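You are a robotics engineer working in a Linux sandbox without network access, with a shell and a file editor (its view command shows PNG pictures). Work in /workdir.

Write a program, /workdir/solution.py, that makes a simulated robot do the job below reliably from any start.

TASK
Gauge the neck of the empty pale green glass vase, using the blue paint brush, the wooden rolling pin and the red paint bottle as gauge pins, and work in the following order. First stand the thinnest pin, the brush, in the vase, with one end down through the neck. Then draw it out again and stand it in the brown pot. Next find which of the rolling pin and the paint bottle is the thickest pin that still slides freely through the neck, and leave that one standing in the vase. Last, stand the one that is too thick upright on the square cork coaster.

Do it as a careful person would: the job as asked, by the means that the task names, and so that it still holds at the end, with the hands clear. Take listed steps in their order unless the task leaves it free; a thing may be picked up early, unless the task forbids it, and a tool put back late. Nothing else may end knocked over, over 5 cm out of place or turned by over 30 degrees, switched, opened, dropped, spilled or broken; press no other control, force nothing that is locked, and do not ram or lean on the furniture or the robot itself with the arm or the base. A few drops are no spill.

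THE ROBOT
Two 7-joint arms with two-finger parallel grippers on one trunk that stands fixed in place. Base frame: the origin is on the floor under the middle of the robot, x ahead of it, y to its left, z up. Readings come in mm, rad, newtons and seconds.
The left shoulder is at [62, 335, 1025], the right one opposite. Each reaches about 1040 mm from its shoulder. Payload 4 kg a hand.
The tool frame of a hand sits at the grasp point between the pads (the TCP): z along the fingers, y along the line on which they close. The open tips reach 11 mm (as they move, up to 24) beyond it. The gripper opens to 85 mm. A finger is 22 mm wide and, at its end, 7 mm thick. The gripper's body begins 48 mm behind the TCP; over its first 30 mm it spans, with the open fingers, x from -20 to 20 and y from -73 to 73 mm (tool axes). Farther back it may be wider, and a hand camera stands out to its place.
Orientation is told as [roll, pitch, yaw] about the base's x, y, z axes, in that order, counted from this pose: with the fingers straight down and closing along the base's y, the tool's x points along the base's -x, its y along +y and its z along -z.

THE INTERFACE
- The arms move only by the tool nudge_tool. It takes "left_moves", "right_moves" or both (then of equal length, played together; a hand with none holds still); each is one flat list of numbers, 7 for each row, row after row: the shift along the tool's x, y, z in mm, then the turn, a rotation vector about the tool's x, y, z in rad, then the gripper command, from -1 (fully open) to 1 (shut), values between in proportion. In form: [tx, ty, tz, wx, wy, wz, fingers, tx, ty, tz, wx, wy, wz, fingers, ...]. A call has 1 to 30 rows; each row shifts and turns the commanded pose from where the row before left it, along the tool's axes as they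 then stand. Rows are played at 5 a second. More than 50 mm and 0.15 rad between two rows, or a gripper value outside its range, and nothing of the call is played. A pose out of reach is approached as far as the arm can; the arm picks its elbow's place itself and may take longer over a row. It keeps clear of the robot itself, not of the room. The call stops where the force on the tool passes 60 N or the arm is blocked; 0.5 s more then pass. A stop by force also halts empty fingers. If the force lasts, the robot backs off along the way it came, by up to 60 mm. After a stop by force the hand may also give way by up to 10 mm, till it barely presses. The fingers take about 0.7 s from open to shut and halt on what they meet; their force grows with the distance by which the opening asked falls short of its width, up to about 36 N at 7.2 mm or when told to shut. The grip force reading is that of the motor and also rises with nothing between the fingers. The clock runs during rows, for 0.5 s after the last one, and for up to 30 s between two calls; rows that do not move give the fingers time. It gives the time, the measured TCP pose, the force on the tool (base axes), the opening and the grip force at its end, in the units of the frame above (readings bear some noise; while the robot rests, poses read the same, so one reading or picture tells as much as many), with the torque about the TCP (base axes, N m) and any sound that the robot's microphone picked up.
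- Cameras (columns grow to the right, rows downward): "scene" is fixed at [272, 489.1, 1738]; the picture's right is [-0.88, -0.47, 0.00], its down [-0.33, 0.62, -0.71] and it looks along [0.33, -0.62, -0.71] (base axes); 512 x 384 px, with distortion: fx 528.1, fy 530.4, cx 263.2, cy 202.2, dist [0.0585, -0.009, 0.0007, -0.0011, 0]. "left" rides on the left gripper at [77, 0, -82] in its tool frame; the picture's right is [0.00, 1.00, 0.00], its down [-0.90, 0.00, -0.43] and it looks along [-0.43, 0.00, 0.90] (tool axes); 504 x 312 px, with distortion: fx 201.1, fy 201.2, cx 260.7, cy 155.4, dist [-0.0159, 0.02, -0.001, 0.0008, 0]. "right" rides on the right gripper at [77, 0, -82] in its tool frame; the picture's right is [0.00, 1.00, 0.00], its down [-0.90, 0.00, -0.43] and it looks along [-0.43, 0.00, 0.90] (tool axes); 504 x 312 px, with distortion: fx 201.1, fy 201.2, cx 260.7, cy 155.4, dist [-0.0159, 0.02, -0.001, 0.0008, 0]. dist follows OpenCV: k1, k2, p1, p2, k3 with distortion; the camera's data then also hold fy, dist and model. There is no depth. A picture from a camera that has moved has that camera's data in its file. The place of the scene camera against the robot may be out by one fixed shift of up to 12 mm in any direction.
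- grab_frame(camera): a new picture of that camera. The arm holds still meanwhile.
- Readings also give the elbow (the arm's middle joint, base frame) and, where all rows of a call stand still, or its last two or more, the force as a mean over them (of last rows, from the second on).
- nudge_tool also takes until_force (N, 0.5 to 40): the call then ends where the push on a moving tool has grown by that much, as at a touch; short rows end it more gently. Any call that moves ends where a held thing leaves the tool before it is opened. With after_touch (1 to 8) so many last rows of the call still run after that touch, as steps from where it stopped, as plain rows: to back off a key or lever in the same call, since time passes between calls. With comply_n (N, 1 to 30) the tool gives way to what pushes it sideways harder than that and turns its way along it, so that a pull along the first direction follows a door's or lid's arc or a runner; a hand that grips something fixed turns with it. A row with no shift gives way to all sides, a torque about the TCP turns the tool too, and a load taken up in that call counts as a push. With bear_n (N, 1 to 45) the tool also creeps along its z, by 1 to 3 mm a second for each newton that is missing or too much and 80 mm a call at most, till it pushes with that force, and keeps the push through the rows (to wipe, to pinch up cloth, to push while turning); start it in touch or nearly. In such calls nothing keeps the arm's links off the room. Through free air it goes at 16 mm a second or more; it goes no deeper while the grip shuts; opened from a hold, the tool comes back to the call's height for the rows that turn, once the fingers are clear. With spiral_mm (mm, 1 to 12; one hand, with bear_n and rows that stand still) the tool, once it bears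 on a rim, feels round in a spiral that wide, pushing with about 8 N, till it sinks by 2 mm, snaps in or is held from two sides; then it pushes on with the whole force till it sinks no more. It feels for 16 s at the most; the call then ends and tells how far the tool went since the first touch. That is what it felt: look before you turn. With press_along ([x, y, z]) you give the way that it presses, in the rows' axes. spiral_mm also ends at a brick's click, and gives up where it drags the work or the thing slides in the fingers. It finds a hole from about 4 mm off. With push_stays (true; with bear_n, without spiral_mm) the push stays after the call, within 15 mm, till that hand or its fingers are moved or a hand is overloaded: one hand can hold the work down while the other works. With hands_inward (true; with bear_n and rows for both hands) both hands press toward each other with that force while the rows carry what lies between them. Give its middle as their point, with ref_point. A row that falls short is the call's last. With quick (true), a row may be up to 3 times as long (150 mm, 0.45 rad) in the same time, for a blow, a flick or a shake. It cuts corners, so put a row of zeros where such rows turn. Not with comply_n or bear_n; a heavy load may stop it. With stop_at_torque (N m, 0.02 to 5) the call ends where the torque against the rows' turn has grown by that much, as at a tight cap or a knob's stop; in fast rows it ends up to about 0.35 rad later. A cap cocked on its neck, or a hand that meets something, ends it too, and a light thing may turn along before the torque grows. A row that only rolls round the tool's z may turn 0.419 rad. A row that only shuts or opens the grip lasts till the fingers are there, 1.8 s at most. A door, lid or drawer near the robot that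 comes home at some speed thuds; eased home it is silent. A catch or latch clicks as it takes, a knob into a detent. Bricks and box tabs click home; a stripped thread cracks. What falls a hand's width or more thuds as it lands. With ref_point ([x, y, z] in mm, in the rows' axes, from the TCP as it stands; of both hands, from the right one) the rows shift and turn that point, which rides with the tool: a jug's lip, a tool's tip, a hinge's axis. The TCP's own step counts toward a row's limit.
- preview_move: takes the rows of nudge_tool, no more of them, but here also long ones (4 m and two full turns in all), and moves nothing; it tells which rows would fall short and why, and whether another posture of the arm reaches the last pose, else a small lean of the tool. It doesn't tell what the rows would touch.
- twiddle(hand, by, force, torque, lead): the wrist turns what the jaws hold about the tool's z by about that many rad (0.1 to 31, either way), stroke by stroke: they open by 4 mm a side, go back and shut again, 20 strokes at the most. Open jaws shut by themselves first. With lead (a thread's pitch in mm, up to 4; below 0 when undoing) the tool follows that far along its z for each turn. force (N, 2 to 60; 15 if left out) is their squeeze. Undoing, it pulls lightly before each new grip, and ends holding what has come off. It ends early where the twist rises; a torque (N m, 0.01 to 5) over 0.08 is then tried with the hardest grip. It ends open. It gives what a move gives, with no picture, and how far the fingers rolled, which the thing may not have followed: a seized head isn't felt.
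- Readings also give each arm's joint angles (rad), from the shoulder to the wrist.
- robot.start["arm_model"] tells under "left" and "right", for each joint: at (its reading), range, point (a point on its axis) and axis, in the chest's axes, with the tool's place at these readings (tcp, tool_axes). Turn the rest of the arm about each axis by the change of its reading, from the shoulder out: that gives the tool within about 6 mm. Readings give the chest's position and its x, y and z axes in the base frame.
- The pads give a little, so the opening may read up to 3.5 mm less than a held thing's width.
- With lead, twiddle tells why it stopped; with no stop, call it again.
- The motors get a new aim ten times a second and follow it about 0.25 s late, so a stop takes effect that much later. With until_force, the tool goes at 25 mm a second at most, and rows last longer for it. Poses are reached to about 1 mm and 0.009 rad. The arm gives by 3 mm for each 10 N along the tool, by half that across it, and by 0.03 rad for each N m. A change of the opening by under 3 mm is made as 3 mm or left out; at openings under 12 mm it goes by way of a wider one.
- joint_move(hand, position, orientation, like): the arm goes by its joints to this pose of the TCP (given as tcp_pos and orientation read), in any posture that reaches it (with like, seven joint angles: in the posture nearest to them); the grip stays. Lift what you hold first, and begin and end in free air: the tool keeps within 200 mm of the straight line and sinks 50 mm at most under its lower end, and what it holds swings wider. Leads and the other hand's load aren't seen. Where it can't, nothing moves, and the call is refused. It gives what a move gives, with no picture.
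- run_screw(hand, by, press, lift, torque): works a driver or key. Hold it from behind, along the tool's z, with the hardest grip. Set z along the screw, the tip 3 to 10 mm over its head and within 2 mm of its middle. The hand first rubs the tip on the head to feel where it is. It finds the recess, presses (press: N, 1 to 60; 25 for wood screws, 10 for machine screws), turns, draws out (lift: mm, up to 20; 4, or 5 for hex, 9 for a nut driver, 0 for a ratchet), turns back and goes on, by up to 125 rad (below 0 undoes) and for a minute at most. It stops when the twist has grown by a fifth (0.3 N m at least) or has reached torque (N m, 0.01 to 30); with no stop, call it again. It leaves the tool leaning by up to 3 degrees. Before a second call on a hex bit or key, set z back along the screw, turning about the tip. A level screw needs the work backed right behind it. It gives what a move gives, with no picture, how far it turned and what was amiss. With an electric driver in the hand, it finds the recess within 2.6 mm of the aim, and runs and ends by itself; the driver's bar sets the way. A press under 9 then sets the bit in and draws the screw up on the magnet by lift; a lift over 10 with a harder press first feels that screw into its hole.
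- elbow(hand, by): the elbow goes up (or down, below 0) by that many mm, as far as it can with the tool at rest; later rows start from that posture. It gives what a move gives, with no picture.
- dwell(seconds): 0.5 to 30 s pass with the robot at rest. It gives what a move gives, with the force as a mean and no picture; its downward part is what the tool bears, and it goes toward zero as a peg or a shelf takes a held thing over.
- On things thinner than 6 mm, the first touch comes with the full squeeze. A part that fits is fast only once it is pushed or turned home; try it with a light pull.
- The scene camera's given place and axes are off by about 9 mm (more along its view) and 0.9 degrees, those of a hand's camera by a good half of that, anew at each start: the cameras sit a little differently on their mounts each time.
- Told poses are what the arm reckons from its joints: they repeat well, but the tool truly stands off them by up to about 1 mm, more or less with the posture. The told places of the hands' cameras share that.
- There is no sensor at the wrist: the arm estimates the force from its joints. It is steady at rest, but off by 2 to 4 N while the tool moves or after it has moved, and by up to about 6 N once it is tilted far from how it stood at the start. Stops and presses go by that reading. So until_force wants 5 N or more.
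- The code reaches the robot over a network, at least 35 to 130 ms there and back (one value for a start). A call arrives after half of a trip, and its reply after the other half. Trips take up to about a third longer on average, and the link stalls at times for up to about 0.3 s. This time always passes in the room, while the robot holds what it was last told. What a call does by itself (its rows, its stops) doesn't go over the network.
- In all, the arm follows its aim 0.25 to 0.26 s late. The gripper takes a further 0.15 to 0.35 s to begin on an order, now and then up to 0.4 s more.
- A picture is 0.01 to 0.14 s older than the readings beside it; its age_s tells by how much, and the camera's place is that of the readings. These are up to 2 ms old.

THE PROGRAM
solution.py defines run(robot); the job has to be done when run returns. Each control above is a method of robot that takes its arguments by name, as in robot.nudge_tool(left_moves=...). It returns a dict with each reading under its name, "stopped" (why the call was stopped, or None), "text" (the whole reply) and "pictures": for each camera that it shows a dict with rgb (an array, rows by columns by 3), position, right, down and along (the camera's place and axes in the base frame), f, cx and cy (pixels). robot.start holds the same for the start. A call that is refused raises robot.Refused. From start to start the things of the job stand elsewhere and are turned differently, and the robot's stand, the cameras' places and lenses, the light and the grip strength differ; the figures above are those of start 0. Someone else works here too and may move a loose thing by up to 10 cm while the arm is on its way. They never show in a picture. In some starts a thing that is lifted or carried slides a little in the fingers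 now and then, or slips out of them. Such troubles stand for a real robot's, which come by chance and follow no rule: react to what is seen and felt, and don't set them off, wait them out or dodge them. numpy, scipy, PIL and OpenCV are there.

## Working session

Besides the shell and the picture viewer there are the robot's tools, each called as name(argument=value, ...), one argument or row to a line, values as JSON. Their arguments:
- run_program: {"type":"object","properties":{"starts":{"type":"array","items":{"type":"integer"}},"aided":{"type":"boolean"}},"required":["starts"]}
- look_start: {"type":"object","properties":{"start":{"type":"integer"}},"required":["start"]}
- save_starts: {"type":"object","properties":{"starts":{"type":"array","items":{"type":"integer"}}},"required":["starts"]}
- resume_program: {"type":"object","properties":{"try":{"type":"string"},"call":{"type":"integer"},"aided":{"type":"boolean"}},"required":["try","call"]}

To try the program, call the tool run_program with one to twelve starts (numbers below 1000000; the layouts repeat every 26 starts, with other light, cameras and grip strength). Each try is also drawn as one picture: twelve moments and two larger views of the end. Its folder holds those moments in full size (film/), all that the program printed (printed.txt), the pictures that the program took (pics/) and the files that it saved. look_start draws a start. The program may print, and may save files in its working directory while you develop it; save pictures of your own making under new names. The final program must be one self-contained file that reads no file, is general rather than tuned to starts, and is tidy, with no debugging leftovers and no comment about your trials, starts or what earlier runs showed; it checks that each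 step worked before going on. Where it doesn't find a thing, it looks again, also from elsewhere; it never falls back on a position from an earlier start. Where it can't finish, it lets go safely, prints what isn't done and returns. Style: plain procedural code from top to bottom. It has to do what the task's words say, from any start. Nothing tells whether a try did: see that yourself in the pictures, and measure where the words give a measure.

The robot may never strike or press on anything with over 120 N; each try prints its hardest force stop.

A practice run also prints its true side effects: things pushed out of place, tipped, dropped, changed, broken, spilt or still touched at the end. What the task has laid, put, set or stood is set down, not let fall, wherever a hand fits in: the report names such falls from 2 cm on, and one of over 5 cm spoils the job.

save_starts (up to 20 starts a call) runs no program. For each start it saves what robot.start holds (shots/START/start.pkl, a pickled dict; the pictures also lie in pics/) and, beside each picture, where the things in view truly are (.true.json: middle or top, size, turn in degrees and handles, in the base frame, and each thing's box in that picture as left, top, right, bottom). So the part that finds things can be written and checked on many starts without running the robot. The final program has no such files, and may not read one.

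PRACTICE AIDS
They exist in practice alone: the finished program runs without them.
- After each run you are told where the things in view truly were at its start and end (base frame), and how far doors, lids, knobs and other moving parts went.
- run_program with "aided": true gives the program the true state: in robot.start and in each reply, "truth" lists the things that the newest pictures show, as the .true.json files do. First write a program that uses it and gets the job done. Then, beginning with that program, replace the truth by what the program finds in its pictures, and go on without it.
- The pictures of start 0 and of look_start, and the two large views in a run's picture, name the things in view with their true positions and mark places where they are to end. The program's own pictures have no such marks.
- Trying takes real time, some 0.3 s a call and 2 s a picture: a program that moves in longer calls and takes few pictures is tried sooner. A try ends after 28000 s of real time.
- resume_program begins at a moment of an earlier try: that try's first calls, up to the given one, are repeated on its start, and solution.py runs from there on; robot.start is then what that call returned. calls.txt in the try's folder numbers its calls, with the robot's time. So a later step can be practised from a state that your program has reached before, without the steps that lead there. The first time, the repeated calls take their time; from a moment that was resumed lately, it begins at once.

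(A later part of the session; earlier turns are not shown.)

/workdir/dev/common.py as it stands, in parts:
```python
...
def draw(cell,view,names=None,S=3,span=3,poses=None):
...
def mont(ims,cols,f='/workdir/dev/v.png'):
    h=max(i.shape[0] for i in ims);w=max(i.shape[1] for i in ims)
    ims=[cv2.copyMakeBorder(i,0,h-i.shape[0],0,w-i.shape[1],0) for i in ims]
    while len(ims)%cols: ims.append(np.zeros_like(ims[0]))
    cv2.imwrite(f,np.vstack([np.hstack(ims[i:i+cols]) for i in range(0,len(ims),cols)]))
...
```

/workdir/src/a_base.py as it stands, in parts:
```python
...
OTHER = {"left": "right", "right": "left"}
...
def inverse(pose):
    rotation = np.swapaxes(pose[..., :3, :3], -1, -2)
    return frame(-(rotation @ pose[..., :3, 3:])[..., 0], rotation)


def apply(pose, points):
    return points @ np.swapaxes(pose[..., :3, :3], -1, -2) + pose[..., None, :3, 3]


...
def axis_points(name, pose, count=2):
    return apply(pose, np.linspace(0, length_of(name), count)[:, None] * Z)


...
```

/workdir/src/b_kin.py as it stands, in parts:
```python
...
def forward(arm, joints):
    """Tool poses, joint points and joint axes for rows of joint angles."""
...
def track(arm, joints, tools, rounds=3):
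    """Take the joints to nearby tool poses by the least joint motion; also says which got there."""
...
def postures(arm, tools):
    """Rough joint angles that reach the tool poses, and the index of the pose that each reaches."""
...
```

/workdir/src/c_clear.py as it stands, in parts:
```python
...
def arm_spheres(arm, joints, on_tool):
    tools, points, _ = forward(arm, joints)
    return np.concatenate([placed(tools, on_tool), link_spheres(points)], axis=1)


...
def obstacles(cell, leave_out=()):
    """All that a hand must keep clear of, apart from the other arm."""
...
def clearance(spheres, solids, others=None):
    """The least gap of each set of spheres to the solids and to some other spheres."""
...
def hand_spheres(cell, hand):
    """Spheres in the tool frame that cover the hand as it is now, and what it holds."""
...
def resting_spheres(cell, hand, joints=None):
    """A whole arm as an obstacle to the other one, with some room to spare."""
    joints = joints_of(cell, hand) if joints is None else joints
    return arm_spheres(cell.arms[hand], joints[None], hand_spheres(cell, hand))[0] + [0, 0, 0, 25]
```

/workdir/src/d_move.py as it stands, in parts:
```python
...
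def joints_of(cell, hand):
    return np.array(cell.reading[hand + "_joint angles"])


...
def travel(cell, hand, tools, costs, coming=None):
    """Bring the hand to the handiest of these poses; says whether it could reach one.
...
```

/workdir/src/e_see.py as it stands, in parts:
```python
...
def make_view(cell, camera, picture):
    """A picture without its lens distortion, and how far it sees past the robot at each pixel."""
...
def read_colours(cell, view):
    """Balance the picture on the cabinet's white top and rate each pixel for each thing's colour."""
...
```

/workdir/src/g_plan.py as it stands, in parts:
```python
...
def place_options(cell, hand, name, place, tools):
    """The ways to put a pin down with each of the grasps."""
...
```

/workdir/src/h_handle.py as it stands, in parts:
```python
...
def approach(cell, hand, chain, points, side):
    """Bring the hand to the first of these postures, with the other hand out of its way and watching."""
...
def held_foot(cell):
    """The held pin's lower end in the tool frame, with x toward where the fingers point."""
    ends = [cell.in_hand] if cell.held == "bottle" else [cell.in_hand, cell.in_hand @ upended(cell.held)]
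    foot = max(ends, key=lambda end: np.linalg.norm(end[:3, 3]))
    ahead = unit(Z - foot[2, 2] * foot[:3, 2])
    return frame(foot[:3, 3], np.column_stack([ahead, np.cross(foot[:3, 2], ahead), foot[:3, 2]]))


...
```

```bash
cd /workdir; cut -c1-260 runs/008_start0/trace.txt | head -230
```

```text
> survey [] # 0
  #1 t1 nudge l n3 ufNone [ 367.2   81.4 1199.9] F [-0.7  0.9 -0.4] w 85.0 0.1 q [ 0.5  0.2 -0.3  1.1  0.1  1.8  2.4]  
  #2 t2 nudge r n1 ufNone [ 327.2 -185.3 1199.9] F [ 0.8  0.2 -0.4] w 85.0 0.1 q [ 0.5 -0.  -0.   1.4  0.   1.8  2.7]  
  #3 t4 joint l n0 ufNone [ 363.2  220.8 1208.5] F [-2.   1.1  0.2] w 85.0 0.0 q [-0.   0.   0.1  1.4 -0.5  1.8  2.1]  
  #4 t7 joint l n0 ufNone [ 434.6  317.2 1249.2] F [-3.2  2.4  1.7] w 85.0 0.1 q [-0.6 -0.1  0.1  1.7 -1.   1.5  1.6]  
  #6 t10 joint r n0 ufNone [ 417.3   72.  1300.1] F [-2.3 -2.   0.8] w 85.0 0.1 q [ 0.5  0.1 -0.1  1.3 -0.5  1.1  2.3]  
  #7 t12 joint r n0 ufNone [ 496.6  172.6 1494.3] F [-2.7 -1.6  1.4] w 85.0 0.0 q [ 0.6  0.1 -0.1  1.2 -1.   0.4  2. ]  
  #8 t15 joint r n0 ufNone [ 601.6  110.1 1562.7] F [-2.6 -1.7  0.8] w 85.0 0.0 q [ 0.8  0.2  0.   1.1 -1.6 -0.2  1.6]  
  #9 t18 joint r n0 ufNone [ 634.8   27.3 1423.7] F [-0.5 -2.8  1.4] w 85.0 0.1 q [ 0.9  0.3 -0.   1.1 -2.  -0.9  1.3]  
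  #10 t20 joint r n0 ufNone [ 490.5   -1.1 1229.7] F [-0.9 -1.6 -1. ] w 85.0 0.1 q [ 0.9  0.4 -0.1  1.  -2.5 -1.6  0.9]  
  #12 t23 joint r n0 ufNone [ 567.2  -31.5 1219.7] F [-0.6  0.3  0.2] w 85.0 0.1 q [ 0.5  0.4 -0.5  1.  -2.5 -1.4  1.5]  
  #13 t27 joint r n0 ufNone [ 582.7 -130.3 1209.8] F [-0.6  1.5  0.1] w 85.0 0.0 q [-0.4  0.4 -1.2  1.3 -2.6 -1.2  2.8]  
  #15 t30 joint r n0 ufNone [ 740.2 -190.1 1362.7] F [-0.7 -0.4 -1.5] w 85.0 0.1 q [-0.4  0.3 -0.9  1.3 -2.1 -0.5  2.6]  
  #16 t33 joint r n0 ufNone [ 742.7 -153.7 1468.3] F [-1.4 -2.8  1.4] w 85.0 0.1 q [-0.2  0.2 -0.5  1.3 -1.7  0.1  2.5]  
  #17 t35 joint r n0 ufNone [ 669.2 -116.  1391.1] F [-1.  -1.8  2. ] w 85.0 0.1 q [-0.3  0.2 -0.3  1.3 -1.2  0.7  2.4]  
  #18 t38 joint r n0 ufNone [ 532.6 -207.8 1231.8] F [-0.5  0.3  1.8] w 85.0 0.1 q [-0.2  0.2 -0.   1.4 -0.7  1.4  2.2]  
  #20 t41 joint r n0 ufNone [ 441.6 -258.2 1249.7] F [ 0.5 -1.4  1.3] w 85.0 0.1 q [-0.5 -0.2  0.   1.8 -1.   1.3  1.4]  
  #22 t44 joint l n0 ufNone [ 610.6  270.3 1390.5] F [-2.2  1.2  0.7] w 85.0 0.0 q [-0.4 -0.  -0.1  1.6 -1.4  0.8  1.5]  
  #23 t47 joint l n0 ufNone [ 677.   237.8 1465.9] F [-1.   0.7  1. ] w 85.0 0.1 q [-0.2  0.  -0.3  1.5 -1.8  0.1  1.4]  
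  #24 t50 joint l n0 ufNone [ 644.2  172.  1377. ] F [-0.9  2.5  1. ] w 85.0 0.0 q [ 0.4  0.  -0.1  1.5 -2.2 -0.6  1.2]  
  #25 t52 joint l n0 ufNone [ 449.9   74.5 1229.3] F [-1.6  0.9  1.6] w 85.0 0.0 q [ 0.9  0.1 -0.1  1.4 -2.6 -1.4  1.1]  
  #27 t56 joint l n0 ufNone [ 432.5  138.  1289.8] F [-1.1  1.7  0.6] w 85.0 0.0 q [ 1.4 -0.2  0.4  1.5 -2.5 -1.3  1.9]  
  #28 t59 joint l n0 ufNone [ 474.   172.5 1209.5] F [-0.3  2.   1. ] w 85.0 0.1 q [ 2.  -0.5  1.   1.6 -2.4 -1.3  2.7]  
  #30 t61 joint l n0 ufNone [ 582.2  193.  1457.4] F [-1.   3.3  1.2] w 85.0 0.0 q [ 1.6 -0.4  0.8  1.5 -2.1 -0.7  2.6]  
  #31 t64 joint l n0 ufNone [ 558.8  126.7 1631.8] F [ 0.3 -0.4  2.8] w 85.0 0.0 q [ 1.2 -0.2  0.6  1.4 -1.7 -0.1  2.5]  
  #32 t66 joint l n0 ufNone [ 551.6   17.3 1595.3] F [-0.1  1.   0.8] w 85.0 0.0 q [ 0.8 -0.   0.4  1.3 -1.4  0.4  2.3]  
  #33 t68 joint l n0 ufNone [ 583.4   30.7 1409.6] F [-2.6  1.8  2.4] w 85.0 0.1 q [ 0.3  0.1  0.2  1.2 -1.   1.   2.2]  
  #34 t71 joint l n0 ufNone [ 550.9  199.3 1234.6] F [-3.5  0.6  2.1] w 85.0 0.0 q [-0.1  0.3  0.   1.1 -0.6  1.6  2.1]  
  #36 t73 joint l n0 ufNone [ 434.   317.7 1250.1] F [-1.9  2.4  2.2] w 85.0 0.0 q [-0.7 -0.1  0.   1.7 -1.   1.6  1.6]  
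  cabinet [658.1 -48.1 929.4]
LOOK 0 #41 1.8s pot [-1,0,-1] s0.92 d0.3 | vas [-1,1,-1] s1.00 d0.3 | coa [-2,1,-1] s0.96 d0.5 | bot [-1,0,-1] s0.85 d0.4 t0/0 | rol [-1,1,-1] s0.99 d0.5 t90/0 | bru [-2,0,0] s0.89 d0.5 t90/0
> stand ['brush', 'vase'] # 41
LOOK 1 #44 2.2s pot [-1,0,-1] s0.92 d0.3 | vas [-1,1,-1] s1.00 d0.3 | coa [-2,1,-1] s0.97 d0.5 | bot [-1,0,-1] s0.85 d0.4 t0/0 | rol [-1,1,-1] s0.99 d0.4 t90/0 | bru [-2,0,0] s0.89 d0.5 t90/0
> pick ['brush', 'vase'] # 44
> plan_pick ['brush', 'vase'] # 44
  plan right c1.1 h176 dip15 dn e0 r0
> watch ['left'] # 44
  #45 t80 joint l n0 ufNone [ 448.6  200.7 1329.5] F [-2.1  2.3  0.8] w 85.0 0.1 q [-0.3 -0.1 -0.1  1.3 -0.7  1.5  1.6]  
  #46 t82 joint l n0 ufNone [ 601.6  128.9 1165.8] F [-2.5  1.3  1.1] w 85.0 0.0 q [ 0.1  0.3 -0.   1.3 -0.6  1.1  1.2]  
< watch True
  #47 t84 joint r n0 ufNone [ 534.6 -203.3 1142.7] F [-0.3 -0.8  1.4] w 85.0 0.0 q [-0.   0.2 -0.   1.5 -0.5  1.2  0.8]  
  #48 t87 joint r n0 ufNone [ 621.3  -62.6 1028.9] F [-0.7 -0.6  0.1] w 85.0 0.2 q [ 0.4  0.6 -0.   1.1 -0.1  1.2  0.3]  
LOOK 2 #51 2.1s pot [-2,0,-1] s0.77 d0.3 | vas [-1,1,-1] s0.78 d0.3 | coa [-2,0,-1] s0.97 d0.6 | bot [-2,1,-1] s0.62 d1.9 t0/0 | rol [0,0,-1] s0.95 d0.4 t90/0 | bru [-2,-1,0] s0.95 d0.4 t90/0
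  #52 t89 nudge r n1 ufNone [ 621.1  -62.8 1029.2] F [-0.6 -0.6  0. ] w 27.6 0.1 q [ 0.4  0.6 -0.   1.1 -0.1  1.2  0.3]  
  #53 t90 nudge r n2 ufNone [ 621.1  -62.8 1029.2] F [-0.6 -0.7  0. ] w 27.6 0.1 q [ 0.4  0.6 -0.   1.1 -0.1  1.2  0.3]  
  #54 t94 nudge r n15 uf9.0 [634.5 -51.8 962.7] F [-0.5  0.5  0.4] w 27.6 0.1 q [ 0.4  0.7 -0.   1.2 -0.1  1.   0.2]  
> feel_down ['right', 12] # 54
  #55 t98 nudge r n16 uf5.0 [634.6 -51.7 955.4] F [-1.7  0.7  0.9] w 27.6 0.0 q [ 0.4  0.7 -0.   1.2 -0.1  1.   0.2] stopped in row 16 (right hand): the force on the tool changed by as much as was asked; the commanded pose now lies on the row's line, as far al
     TEXT time: 97.8 / left_tcp_pos: [601.3, 129.2, 1166.2] / left_orientation: [0.0, 0.71, 2.096] / left_contact_force: [-3.1, 1.1, 1.2] / left_ft_torque: [0.01, -0.12, 0.06] / left_grip_width: 85.0 / left_finger_force: 0.0 / left_joint angles: [0.052, 0.309,
< feel_down True
  #56 t99 nudge r n1 ufNone [634.5 -51.8 956.3] F [-1.6  0.7 -0.6] w 27.6 0.0 q [ 0.4  0.7 -0.   1.2 -0.1  1.   0.2]  
LOOK 3 #59 1.7s pot [-2,0,-1] s0.82 d0.4 | vas [-1,1,-1] s0.92 d0.4 | coa [-1,0,-1] s1.00 d0.7 | bot [-1,0,-1] s0.86 d1.0 t0/0 | rol [0,1,-1] s0.67 d1.1 t90/0 | bru [-2,-1,0] s0.92 d0.4 t90/0
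  #60 t101 nudge r n1 ufNone [634.5 -51.8 956.5] F [-1.7  0.5 -0.5] w 7.7 35.8 q [ 0.4  0.7 -0.   1.2 -0.1  1.   0.2]  
  #61 t102 nudge r n2 ufNone [634.5 -51.8 956.5] F [-1.7  0.6 -0.5] w 7.7 36.0 q [ 0.4  0.7 -0.   1.2 -0.1  1.   0.2]  
  #62 t105 nudge r n15 uf13.0 [ 635.2  -51.3 1026.2] F [-1.   0.3 -0.6] w 7.7 35.7 q [ 0.4  0.6 -0.   1.1 -0.1  1.2  0.2]  
> carry ['vase'] # 62
> watch ['left'] # 62
  #63 t107 joint l n0 ufNone [ 539.1  134.  1217.1] F [-2.2  3.9 -0.2] w 85.0 0.1 q [-0.   0.1 -0.   1.4 -0.7  1.2  1.3]  
  #64 t108 joint l n0 ufNone [ 400.3  235.4 1269.6] F [-2.5  1.5  0.9] w 85.0 0.0 q [-0.3 -0.3  0.1  1.8 -0.8  1.4  1.7]  
  #65 t110 joint l n0 ufNone [ 288.7  221.7 1266.8] F [-1.4  2.6  1.4] w 85.0 0.0 q [-0.6 -0.7  0.2  2.1 -1.   1.5  2.1]  
< watch True
  #66 t115 joint r n0 ufNone [ 507.1   68.2 1264.8] F [-1.5 -0.4 -0.3] w 7.7 35.9 q [ 0.3  0.4 -0.   1.1 -0.9  1.4 -0.8]  
  #67 t117 joint r n0 ufNone [ 512.9   76.8 1271.2] F [ 0.2 -0.3  0. ] w 7.7 35.6 q [ 0.2  0.5 -0.   1.2 -1.3  1.5 -1.5]  
LOOK 4 #70 1.8s pot [-2,0,-1] s0.96 d0.4 | vas [-1,0,-1] s0.95 d0.3 | coa [-3,1,-1] s0.97 d0.7 | bot [-1,0,-1] s0.89 d0.9 t0/0 | rol [0,0,-1] s0.90 d0.8 t90/0 | bru* [0,-1,0] s0.82 d0.5 t0/90
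  #71 t119 nudge r n1 ufNone [ 512.2   77.6 1273.8] F [ 0.5 -0.8 -0.3] w 7.7 35.7 q [ 0.2  0.5 -0.   1.2 -1.3  1.5 -1.5]  
> lower ['vase'] # 71
  #72 t125 nudge r n30 uf9.0 [ 512.6   76.4 1159.1] F [-1.3 -0.7  1.7] w 7.7 35.7 q [ 0.2  0.6 -0.   1.4 -1.3  1.4 -1.2]  
  #73 t130 nudge r n19 uf9.0 [ 541.1   75.8 1111.2] F [-1.6 -0.1  1.4] w 7.7 35.5 q [ 0.2  0.7 -0.1  1.3 -1.3  1.5 -1.3]  
< lower 0.5122867537343154
> let_go [] # 73
  #74 t131 nudge r n1 ufNone [ 541.2   75.8 1111.2] F [-1.5 -0.1  1.5] w 36.4 0.1 q [ 0.2  0.7 -0.1  1.3 -1.3  1.5 -1.3]  
  #75 t132 nudge r n2 ufNone [ 541.1   75.8 1111.2] F [-1.6 -0.2  1.5] w 36.4 0.0 q [ 0.2  0.7 -0.1  1.3 -1.3  1.5 -1.3]  
  #76 t135 nudge r n15 uf9.0 [ 557.4    4.2 1129. ] F [-1.6 -1.   1. ] w 36.4 0.1 q [ 0.1  0.7 -0.   1.3 -1.3  1.6 -1.3]  
  #77 t137 nudge r n1 ufNone [ 557.4    4.2 1129.1] F [-1.6 -0.9  1. ] w 85.0 0.1 q [ 0.1  0.7 -0.   1.3 -1.3  1.6 -1.3]  
  #78 t138 nudge r n2 ufNone [ 557.4    4.2 1129.1] F [-1.6 -0.9  1.1] w 85.0 0.1 q [ 0.1  0.7 -0.   1.3 -1.3  1.6 -1.3]  
LOOK 5 #81 1.8s pot [-2,0,-1] s0.95 d0.5 | vas [-1,0,-1] s0.89 d0.3 | coa [-3,1,-1] s0.93 d0.8 | bot [-1,0,-1] s0.85 d1.1 t0/0 | rol [-1,-1,-1] s0.92 d1.1 t90/0 | bru [0,0,1] s0.82 d0.6 t19/93
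> stand ['brush', 'pot'] # 81
LOOK 6 #84 1.9s pot [-2,0,-1] s0.95 d0.5 | vas [-1,0,-1] s0.88 d0.3 | coa [-3,1,-1] s0.95 d0.8 | bot [-1,0,-1] s0.85 d1.1 t0/0 | rol [-1,-1,-1] s0.93 d1.1 t90/0 | bru [0,0,1] s0.82 d0.6 t19/93
> pick ['brush', 'pot'] # 84
> plan_pick ['brush', 'pot'] # 84
  plan right c0.9 h176 dip15 dn e0 r345
> watch ['left'] # 84
  #85 t142 joint l n0 ufNone [ 398.7  186.7 1178.4] F [-1.5  2.9  1.5] w 85.0 0.2 q [-0.7 -0.5 -0.4  2.1 -1.   1.1  2. ]  
< watch True
  #86 t144 joint r n0 ufNone [ 547.7    9.7 1122.2] F [ 1.2 -0.5  0.8] w 85.0 0.0 q [ 0.1  0.6  0.   1.6 -1.4  1.4 -1.4]  
LOOK 7 #89 1.8s pot [-2,0,-1] s0.90 d0.5 | vas [-1,0,-1] s0.82 d0.2 | coa [-3,1,-1] s0.98 d0.7 | bot [-1,0,-1] s0.87 d1.0 t0/0 | rol [-1,0,-1] s0.92 d0.8 t90/0 | bru [0,0,-1] s0.90 d0.5 t19/93
  #90 t146 nudge r n1 ufNone [ 547.9    9.7 1123. ] F [ 1.  -0.8  0.7] w 35.7 0.0 q [ 0.1  0.6  0.   1.6 -1.4  1.4 -1.4]  
  #91 t147 nudge r n2 ufNone [ 547.9    9.7 1123. ] F [ 1.  -0.8  0.7] w 35.7 0.1 q [ 0.1  0.6  0.   1.6 -1.4  1.4 -1.4]  
  #92 t151 nudge r n16 uf9.0 [ 547.    82.  1101.9] F [-1.3 -2.1  1.9] w 35.7 0.0 q [ 0.2  0.6 -0.   1.6 -1.5  1.2 -1.3]  
LOOK 8 #95 1.7s pot [-2,0,-1] s0.91 d0.6 | vas [-1,0,-1] s0.82 d0.2 | coa [-2,1,-1] s0.97 d0.8 | bot [-1,0,-1] s0.87 d1.0 t0/0 | rol [-1,0,-1] s1.00 d0.7 t90/0 | bru [0,0,0] s0.80 d0.5 t19/93
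  #96 t153 nudge r n1 ufNone [ 547.3   81.5 1101.7] F [-1.1 -2.3  1.9] w 7.3 36.1 q [ 0.2  0.6 -0.   1.6 -1.5  1.2 -1.3]  
  #97 t154 nudge r n2 ufNone [ 547.3   81.5 1101.7] F [-1.  -2.2  1.8] w 7.3 35.4 q [ 0.2  0.6 -0.   1.6 -1.5  1.2 -1.3]  
  #98 t161 nudge r n30 uf13.0 [ 507.8   84.  1200.9] F [-1.2 -1.3 -0.8] w 7.3 36.0 q [ 0.2  0.4 -0.   1.6 -1.5  1.1 -1.2]  
  #99 t164 nudge r n15 uf13.0 [ 507.4   84.  1269.5] F [-0.7 -1.2  0.6] w 7.3 35.3 q [ 0.2  0.3 -0.   1.5 -1.4  1.2 -1.4]  
> carry ['pot'] # 99
> watch ['left'] # 99
  #100 t167 joint l n0 ufNone [ 296.9  113.  1278.1] F [-1.2  1.6  0.3] w 85.0 0.0 q [-0.1 -0.6  0.   2.1 -1.   1.2  2. ]  
< watch True
  #101 t168 joint r n0 ufNone [ 520.6   21.  1277.5] F [-1.3 -1.7  1.2] w 7.3 35.5 q [ 0.1  0.3  0.   1.5 -1.4  1.2 -1.3]  
  #102 t170 joint r n0 ufNone [ 515.7 -142.9 1204.2] F [-0.3 -1.8  1.5] w 7.3 35.5 q [-0.2  0.1  0.   2.  -1.5  1.2 -1.1]  
LOOK 9 #105 1.7s pot [-2,0,-1] s0.94 d0.4 | vas [-1,1,-1] s0.92 d0.2 | coa [-3,1,-1] s0.98 d0.8 | bot [-1,0,-1] s0.88 d0.8 t0/0 | rol [0,1,-1] s1.00 d0.6 t90/0 | bru* [-1,0,-1] s0.89 d0.7 t0/90
  #106 t171 nudge r n1 ufNone [ 516.6 -141.3 1201.9] F [-0.3 -1.9  2.3] w 7.3 35.9 q [-0.2  0.1  0.   2.  -1.5  1.2 -1.1]  
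> lower ['pot'] # 106
  #107 t178 nudge r n30 uf9.0 [ 536.9 -141.8 1114.7] F [-2.4 -0.8  2.2] w 7.3 35.5 q [-0.2  0.3  0.   2.  -1.5  1.2 -1. ]  
  #108 t182 nudge r n18 uf9.0 [ 593.3 -141.5 1082.9] F [-2.3  0.8  0.2] w 7.3 35.9 q [-0.1  0.5  0.   1.6 -1.2  1.2 -1.7]  
< lower -0.5733591087064269
> let_go [] # 108
  #109 t183 nudge r n1 ufNone [ 593.3 -141.7 1083.3] F [-1.6  0.8  0. ] w 36.0 0.0 q [-0.1  0.5  0.   1.6 -1.2  1.2 -1.7]  
  #110 t184 nudge r n2 ufNone [ 593.3 -141.7 1083.3] F [-1.7  0.7  0. ] w 36.0 0.1 q [-0.1  0.5  0.   1.6 -1.2  1.2 -1.7]  
  #111 t187 nudge r n15 uf9.0 [ 574.4 -205.  1120. ] F [-0.1  0.8  0.1] w 36.0 0.1 q [-0.2  0.4  0.1  1.6 -1.1  1.4 -1.7]  
  #112 t189 nudge r n1 ufNone [ 574.5 -204.9 1119.8] F [-0.2  0.9  0.1] w 84.7 0.0 q [-0.2  0.4  0.1  1.6 -1.1  1.4 -1.7]  
  #113 t190 nudge r n2 ufNone [ 574.5 -204.9 1119.8] F [-0.1  1.   0.1] w 84.7 0.1 q [-0.2  0.4  0.1  1.6 -1.1  1.4 -1.7]  
LOOK 10 #116 1.6s pot [-1,0,-1] s0.83 d0.3 | vas [-1,1,-1] s0.93 d0.2 | coa [-3,1,-1] s0.88 d0.6 | bot [-1,0,-1] s0.77 d0.6 t0/0 | rol [0,1,-1] s0.97 d0.4 t90/0 | bru [0,0,1] s0.89 d0.8 t37/72
> bottle_is_stopped [] # 116
LOOK 11 #119 2.0s pot [-1,0,-1] s0.84 d0.3 | vas [-1,1,-1] s0.95 d0.2 | coa [-3,1,-1] s0.88 d0.6 | bot [-1,-1,-1] s0.78 d0.6 t0/0 | rol [0,0,-1] s0.97 d0.4 t90/0 | bru [0,0,0] s0.90 d0.8 t37/72
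> pick ['bottle', 'vase'] # 119
> plan_pick ['bottle', 'vase'] # 119
  plan right c1.1 h98 dip42 up e0 r315
> watch ['left'] # 119
  #120 t194 joint l n0 ufNone [ 360.9   77.  1388.2] F [-0.6  0.8 -0.1] w 85.0 0.0 q [ 0.1 -0.2  0.2  1.7 -1.2  1.4  1.6]  
  #121 t196 joint l n0 ufNone [ 427.8    7.6 1423.1] F [-1.   3.4  3.5] w 85.0 0.2 q [ 0.3  0.1  0.3  1.4 -1.4  1.6  1.3]  
  #122 t198 joint l n0 ufNone [ 687.   149.9 1287.5] F [-0.7  2.3  0.2] w 85.0 0.0 q [ 0.2  0.5  0.6  1.  -1.5  1.6  0.7]  
< watch True
  #123 t201 joint r n0 ufNone [ 543.6 -220.8  999.3] F [-0.8  0.5  0.5] w 84.7 0.1 q [ 0.   0.5  0.1  1.4 -0.4  1.3 -1.6]  
  #124 t204 joint r n0 ufNone [ 633.4 -266.5 1006.5] F [-0.1 -1.2  0.5] w 84.7 0.0 q [ 0.3  0.6  0.1  1.2  0.3  1.3 -1.5]  
  #125 t206 joint r n0 ufNone [ 765.5 -241.9 1077.8] F [-0.2 -0.5 -0.2] w 84.7 0.1 q [ 0.4  0.7  0.   1.   0.8  1.2 -1.4]  
LOOK 12 #128 1.7s pot [-1,0,-1] s0.81 d0.4 | vas [-1,0,-1] s0.47 d0.7 | coa [-2,1,-1] s0.98 d0.3 | bot [-1,0,-1] s0.58 d0.4 t0/0 | rol [-1,1,-1] s0.97 d0.4 t90/0 | bru [-1,-1,0] s0.92 d2.3 t37/72
  #129 t208 nudge r n1 ufNone [ 765.2 -242.1 1077.6] F [-0.1 -0.3 -0.1] w 76.6 0.1 q [ 0.5  0.7  0.1  1.   0.8  1.2 -1.4]  
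  #130 t208 nudge r n2 ufNone [ 765.2 -242.1 1077.6] F [ 0.  -0.3 -0.2] w 76.6 0.0 q [ 0.5  0.7  0.1  1.   0.8  1.2 -1.4]  
  #131 t212 nudge r n17 uf9.0 [ 803.2 -281.4 1026.3] F [ 0.8  0.8 -0.4] w 76.6 0.1 q [ 0.4  0.8  0.1  1.   0.8  1.1 -1.4]  
LOOK 13 #134 1.6s pot [-1,0,-1] s0.83 d0.4 | vas [-1,1,-1] s0.47 d0.7 | coa [-2,1,-1] s0.97 d0.3 | bot [-1,-1,-1] s0.50 d0.8 t0/0 | rol [0,1,-1] s0.99 d0.5 t90/0 | bru [-1,0,0] s0.94 d2.3 t37/72
  #135 t215 nudge r n1 ufNone [ 803.1 -280.6 1027.1] F [ 0.8  0.7 -0.6] w 49.7 35.5 q [ 0.4  0.8  0.1  1.   0.8  1.1 -1.4]  
  #136 t216 nudge r n2 ufNone [ 803.1 -280.6 1027.1] F [ 0.8  0.7 -0.6] w 49.7 35.7 q [ 0.4  0.8  0.1  1.   0.8  1.1 -1.4]  
  #137 t219 nudge r n15 uf13.0 [ 804.  -280.8 1095.3] F [ 1.  -1.1 -3.4] w 49.7 35.2 q [ 0.4  0.8  0.   0.8  0.8  1.2 -1.3]  
> carry ['vase'] # 137
> watch ['left'] # 137
  #138 t222 joint l n0 ufNone [ 371.4   69.  1402.9] F [-2.9  1.   1.1] w 85.0 0.0 q [ 0.4 -0.   0.5  1.2 -1.1  1.7  0.5]  
  #139 t224 joint l n0 ufNone [ 387.5  202.9 1348.5] F [-2.4  0.7  2.1] w 85.0 0.0 q [ 0.2 -0.2  0.5  1.6 -1.   1.6  0.7]  
  #140 t226 joint l n0 ufNone [ 348.9  293.5 1270.9] F [-0.8  0.6  1.8] w 85.0 0.1 q [-0.1 -0.4  0.6  2.  -0.9  1.4  0.8]  
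< watch True
  #141 t227 joint r n0 ufNone [ 702.2 -100.8 1167.9] F [-0.4 -2.7 -4. ] w 49.7 35.7 q [ 0.7  0.6  0.   0.9  0.8  1.3 -1.3]  
  #142 t229 joint r n0 ufNone [ 507.    99.7 1193.6] F [-0.9 -2.8 -4.9] w 49.7 35.1 q [ 1.1  0.4 -0.   1.2  0.8  1.2 -1.3]  
LOOK 14 #145 1.6s pot [-2,0,-1] s0.87 d0.4 | vas [0,0,-1] s0.91 d0.4 | coa [-3,1,-1] s0.97 d0.5 | bot* [-1,1,1] s0.44 d0.8 t0/0 | rol [-1,1,-1] s1.00 d0.5 t90/0 | bru [0,-2,-1] s0.96 d4.6 t35/72
  #146 t230 nudge r n1 ufNone [ 508.5   97.8 1193.1] F [-1.1 -2.4 -3.8] w 49.7 35.3 q [ 1.1  0.4 -0.   1.2  0.8  1.2 -1.3]  
> lower ['vase'] # 146
  #147 t233 nudge r n9 uf9.0 [ 508.2   98.3 1166.4] F [-0.8 -0.6 -2.1] w 49.7 35.5 q [ 1.1  0.4  0.   1.3  0.8  1.1 -1.3]  
> feel_down ['right', 64.0] # 147
  #148 t239 nudge r n30 uf5.0 [ 507.7   98.4 1148.7] F [ 0.1 -0.9 -1.1] w 49.7 35.4 q [ 1.1  0.4  0.   1.3  0.8  1.1 -1.4] stopped in row 29 (right hand): the force on the tool changed by as much as was asked; the commanded pose now lies on the row's line, as 
     TEXT time: 238.9 / left_tcp_pos: [349.1, 293.1, 1270.4] / left_orientation: [0.995, 0.7, -2.779] / left_contact_force: [-2.0, 1.1, 1.6] / left_ft_torque: [0.32, 0.33, 0.03] / left_grip_width: 85.0 / left_finger_force: 0.0 / left_joint angles: [-0.133, -0.
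< feel_down True
< lower 45.51579029998038
  #149 t242 nudge r n15 ufNone [ 508.1   98.4 1193.7] F [-0.6 -1.7 -3.4] w 49.7 35.8 q [ 1.1  0.4 -0.   1.2  0.8  1.2 -1.3]  
< bottle_is_stopped True
> stand ['bottle', 'top'] # 149
> carry ['top'] # 149
> watch ['left'] # 149
< watch False
!  carry the left arm could not make room
!  stand the left arm could not make room
> back_off ['left'] # 149
  #150 t243 nudge l n1 ufNone [ 349.1  293.1 1270.4] F [-2.   1.   1.6] w 85.0 0.1 q [-0.1 -0.4  0.6  2.  -0.9  1.4  0.8]  
  #151 t244 nudge l n2 ufNone [ 349.1  293.1 1270.4] F [-2.   1.1  1.6] w 85.0 0.0 q [-0.1 -0.4  0.6  2.  -0.9  1.4  0.8]  
> back_off ['right'] # 151
> stand ['bottle', 'top'] # 151
> carry ['top'] # 151
> watch ['left'] # 151
< watch False
!  carry the left arm could not make room
!  stand the left arm could not make room
> back_off ['left'] # 151
  #152 t245 nudge l n1 ufNone [ 349.1  293.1 1270.4] F [-1.9  1.   1.6] w 85.0 0.1 q [-0.1 -0.4  0.6  2.  -0.9  1.4  0.8]  
  #153 t246 nudge l n2 ufNone [ 349.1  293.1 1270.4] F [-2.   1.   1.6] w 85.0 0.0 q [-0.1 -0.4  0.6  2.  -0.9  1.4  0.8]  
> back_off ['right'] # 153
> stand ['bottle', 'top'] # 153
> carry ['top'] # 153
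> watch ['left'] # 153
< watch False
!  carry the left arm could not make room
!  stand the left arm could not make room
> back_off ['left'] # 153
  #154 t247 nudge l n1 ufNone [ 349.1  293.1 1270.4] F [-2.   1.1  1.6] w 85.0 0.1 q [-0.1 -0.4  0.6  2.  -0.9  1.4  0.8]  
  #155 t248 nudge l n2 ufNone [ 349.1  293.1 1270.4] F [-2.   1.   1.6] w 85.0 0.1 q [-0.1 -0.4  0.6  2.  -0.9  1.4  0.8]  
> back_off ['right'] # 155
> stand ['bottle', 'top'] # 155
> carry ['top'] # 155
> watch ['left'] # 155
< watch False
!  carry the left arm could not make room
!  stand the left arm could not make room
> back_off ['left'] # 155
  #156 t249 nudge l n1 ufNone [ 349.1  293.1 1270.4] F [-2.   1.1  1.6] w 85.0 0.1 q [-0.1 -0.4  0.6  2.  -0.9  1.4  0.8]  
  #157 t250 nudge l n2 ufNone [ 349.1  293.1 1270.4] F [-2.   1.   1.6] w 85.0 0.0 q [-0.1 -0.4  0.6  2.  -0.9  1.4  0.8]  
> back_off ['right'] # 157
> stand ['bottle', 'top'] # 157
> carry ['top'] # 157
> watch ['left'] # 157
< watch False
!  carry the left arm could not make room
!  stand the left arm could not make room
> back_off ['left'] # 157
  #158 t251 nudge l n1 ufNone [ 349.1  293.1 1270.4] F [-2.   1.   1.5] w 85.0 0.0 q [-0.1 -0.4  0.6  2.  -0.9  1.4  0.8]  
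  #159 t252 nudge l n2 ufNone [ 349.1  293.1 1270.4] F [-2.   1.   1.5] w 85.0 0.0 q [-0.1 -0.4  0.6  2.  -0.9  1.4  0.8]  
> back_off ['right'] # 159
> stand ['bottle', 'top'] # 159
> carry ['top'] # 159
> watch ['left'] # 159
< watch False
!  carry the left arm could not make room
!  stand the left arm could not make room
> back_off ['left'] # 159
  #160 t253 nudge l n1 ufNone [ 349.1  293.1 1270.4] F [-2.   1.   1.6] w 85.0 0.1 q [-0.1 -0.4  0.6  2.  -0.9  1.4  0.8]  
  #161 t254 nudge l n2 ufNone [ 349.1  293.1 1270.4] F [-1.9  1.   1.6] w 85.0 0.1 q [-0.1 -0.4  0.6  2.  -0.9  1.4  0.8]  
> back_off ['right'] # 161
> stand ['bottle', 'top'] # 161
> carry ['top'] # 161
> watch ['left'] # 161
< watch False
!  carry the left arm could not make room
!  stand the left arm could not make room
> back_off ['left'] # 161
  #162 t255 nudge l n1 ufNone [ 349.1  293.1 1270.4] F [-2.   1.1  1.6] w 85.0 0.2 q [-0.1 -0.4  0.6  2.  -0.9  1.4  0.8]  
  #163 t256 nudge l n2 ufNone [ 349.1  293.1 1270.4] F [-1.9  1.1  1.6] w 85.0 0.0 q [-0.1 -0.4  0.6  2.  -0.9  1.4  0.8]  
> back_off ['right'] # 163
> stand ['bottle', 'top'] # 163
> carry ['top'] # 163
> watch ['left'] # 163
< watch False
!  carry the left arm could not make room
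!  stand the left arm could not make room
> back_off ['left'] # 163
```

View /workdir/runs/008_start0/film.png

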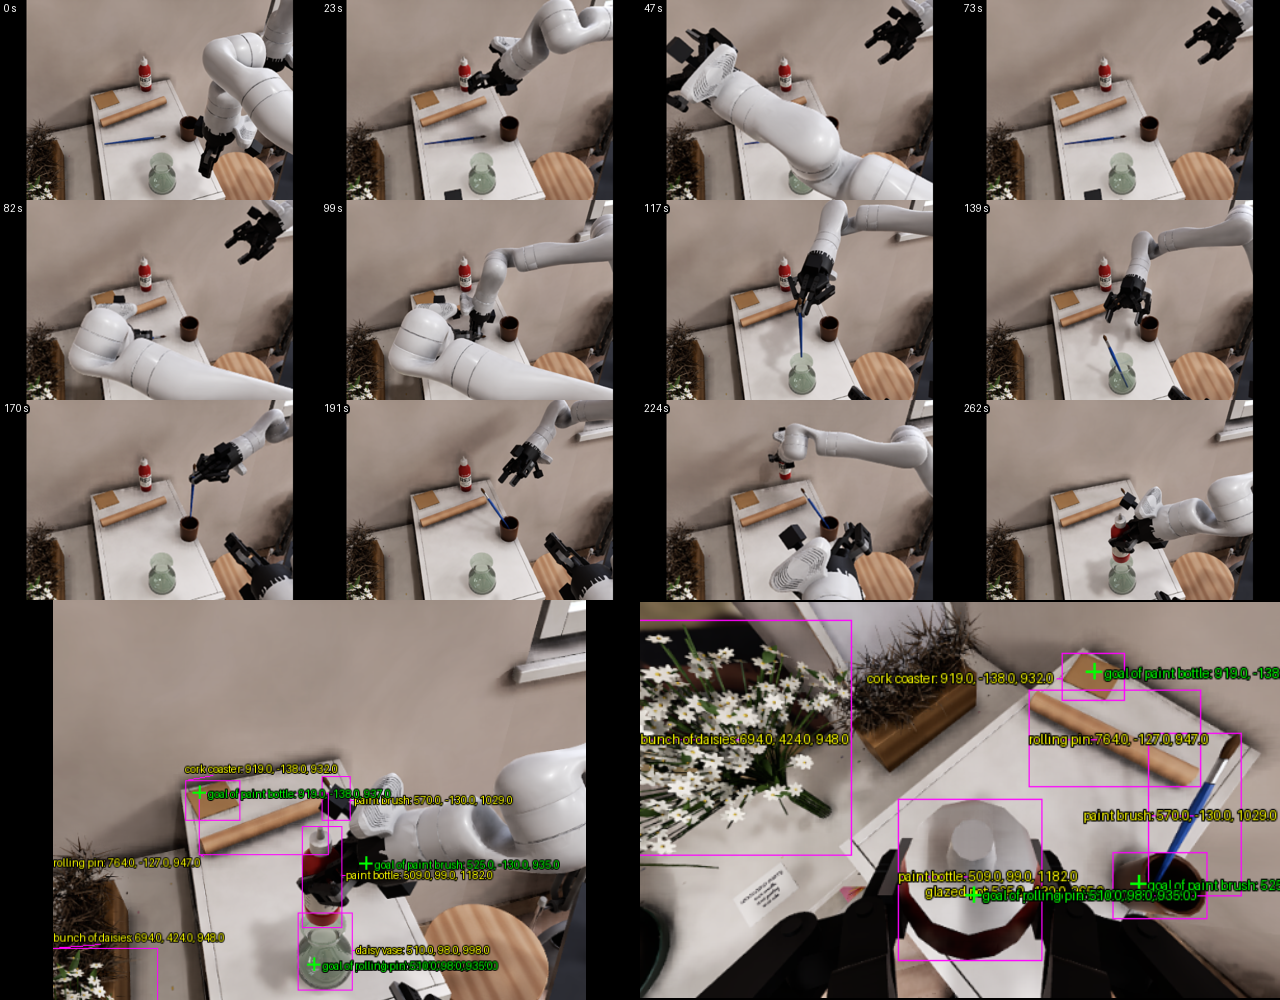

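```bash
cd /workdir; cat >> dev/common.py <<'E'
def load_look(run,i):
    L=pickle.load(open(f'/workdir/runs/{run}/looks.pkl','rb'))[i]
    cell=SimpleNamespace(**L['state'],robot=None)
    views=[read_colours(cell,make_view(cell,c,p)) for c,p in L['pics']]
    return cell,views,L
E
cat > dev/t8.py <<'E'
exec(open('/workdir/dev/common.py').read())
cell,views,L=load_look('008_start0',14)
o=place_options(cell,'right','bottle','top',inverse(held_foot(cell))[None])
costs=o.costs+0.25*np.linalg.norm(o.chains[:,0]-joints_of(cell,'right'),axis=1);b=costs.argmin()
print(o.rests[b],o.chains[b],costs[b])
r=find_route(cell,'right',o.chains[b][0],alone=True);print(r)
print(clearance(resting_spheres(cell,'left')-[0,0,0,25],[],resting_spheres(cell,'right')))
def follow_route(*a): print('go',a[2])
_fr=find_route
def find_route(*a,**k):
    r=_fr(*a,**k);print('route',r is not None);return r
hover=forward(cell.arms['right'],o.chains[b][:1])[0][0]
points = np.vstack([axis_points('bottle', hover @ cell.in_hand, 6), apply(o.rests[b], np.outer([0, 40, 80], Z))])
approach(cell,'right',o.chains[b],points,hover[:3,1])
mont([draw(cell,v,S=2) for v in views],2)
E
python dev/t8.py
```

```text
[[   0.77    0.64    0.    804.41]
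 [  -0.64    0.77    0.   -212.92]
 [   0.      0.      1.    929.44]
 [   0.      0.      0.      1.  ]] [[ 0.43  0.84 -0.    0.74  0.78  1.25 -1.27]
 [ 0.44  0.84  0.01  0.83  0.8   1.17 -1.34]
 [ 0.44  0.86  0.03  0.91  0.82  1.1  -1.42]
 [ 0.48  0.81  0.02  0.93  0.82  1.16 -1.42]
 [ 0.53  0.77  0.02  0.93  0.81  1.22 -1.42]] 1.2777759335816283
[[ 1.1   0.41 -0.01  1.18  0.78  1.22 -1.25]
 [ 0.72  0.66  0.07  0.89  0.86  1.28 -1.32]
 [ 0.43  0.84 -0.    0.74  0.78  1.25 -1.27]]
87.93358012137864
route TrueTraceback (most recent call last):
  File "/workdir/dev/t8.py", line 14, in <module>
    approach(cell,'right',o.chains[b],points,hover[:3,1])
    ~~~~~~~~^^^^^^^^^^^^^^^^^^^^^^^^^^^^^^^^^^^^^^^^^^^^^
  File "/workdir/src/h_handle.py", line 10, in approach
    raise Trouble(f"the {OTHER[hand]} arm could not make room")
Trouble: the left arm could not make room
```

```bash
cd /workdir; cat >> dev/t8.py <<'E'
E
python - <<'E'
s=open('/workdir/dev/t8.py').read()
s=s.replace("approach(cell,'right'","""def travel(cell,hand,tools,costs,coming):
    arm, other = cell.arms[hand], OTHER[hand]
    joints, index = postures(arm, tools)
    print(len(joints))
    joints, arrived = track(arm, joints, tools[index])
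    spheres = arm_spheres(arm, joints, hand_spheres(cell, hand))
    print(arrived.sum(),np.sort(clearance(spheres, obstacles(cell)))[::-1][:50],np.sort(clearance(spheres, [], resting_spheres(cell, other)))[::-1][:50])
    return True
print(points)
approach(cell,'right'""")
exec(s)
E
```

```text
[[   0.77    0.64    0.    804.41]
 [  -0.64    0.77    0.   -212.92]
 [   0.      0.      1.    929.44]
 [   0.      0.      0.      1.  ]] [[ 0.43  0.84 -0.    0.74  0.78  1.25 -1.27]
 [ 0.44  0.84  0.01  0.83  0.8   1.17 -1.34]
 [ 0.44  0.86  0.03  0.91  0.82  1.1  -1.42]
 [ 0.48  0.81  0.02  0.93  0.82  1.16 -1.42]
 [ 0.53  0.77  0.02  0.93  0.81  1.22 -1.42]] 1.2777759335816283
[[ 1.1   0.41 -0.01  1.18  0.78  1.22 -1.25]
 [ 0.72  0.66  0.07  0.89  0.86  1.28 -1.32]
 [ 0.43  0.84 -0.    0.74  0.78  1.25 -1.27]]
87.93358012137864
[[ 804.41 -212.92  999.44]
 [ 804.41 -212.92 1033.84]
 [ 804.41 -212.92 1068.24]
 [ 804.41 -212.92 1102.64]
 [ 804.41 -212.92 1137.04]
 [ 804.41 -212.92 1171.44]
 [ 804.41 -212.92  929.44]
 [ 804.41 -212.92  969.44]
 [ 804.41 -212.92 1009.44]]
route True
1291
1291 [206.48 206.46 198.11 198.11 198.06 194.99 194.68 193.13 193.   190.98 190.81 189.99 178.45 178.21 174.48 174.48 174.14 173.84 171.71 171.71 170.26 169.74 169.51 169.05
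 169.01 166.44 166.41 165.58 165.42 163.88 163.81 163.69 161.61 161.48 161.46 161.24 160.97 160.97 158.8  158.75 158.73 158.63 155.94 155.58 154.29 154.05 152.5  152.16
 144.09 141.52] [169.83 169.83 169.83 169.83 169.83 169.83 141.57 141.57 141.57 141.57 141.57 141.57 132.73 132.73 132.73 132.73 132.73 132.73 131.69 131.69 126.08 126.08 126.08 126.08
 126.08 126.08 120.08 120.08 120.08 120.08 120.08 120.08 119.44 119.21 119.16 119.01 118.07 118.07 118.07 118.07 115.33 115.33 115.33 115.33 112.51 112.51  94.15  94.15
  94.15  94.15]
go [[ 1.1   0.41 -0.01  1.18  0.78  1.22 -1.25]
 [ 0.97  0.53  0.03  1.05  0.83  1.24 -1.18]
 [ 0.43  0.84 -0.    0.74  0.78  1.25 -1.27]]
```

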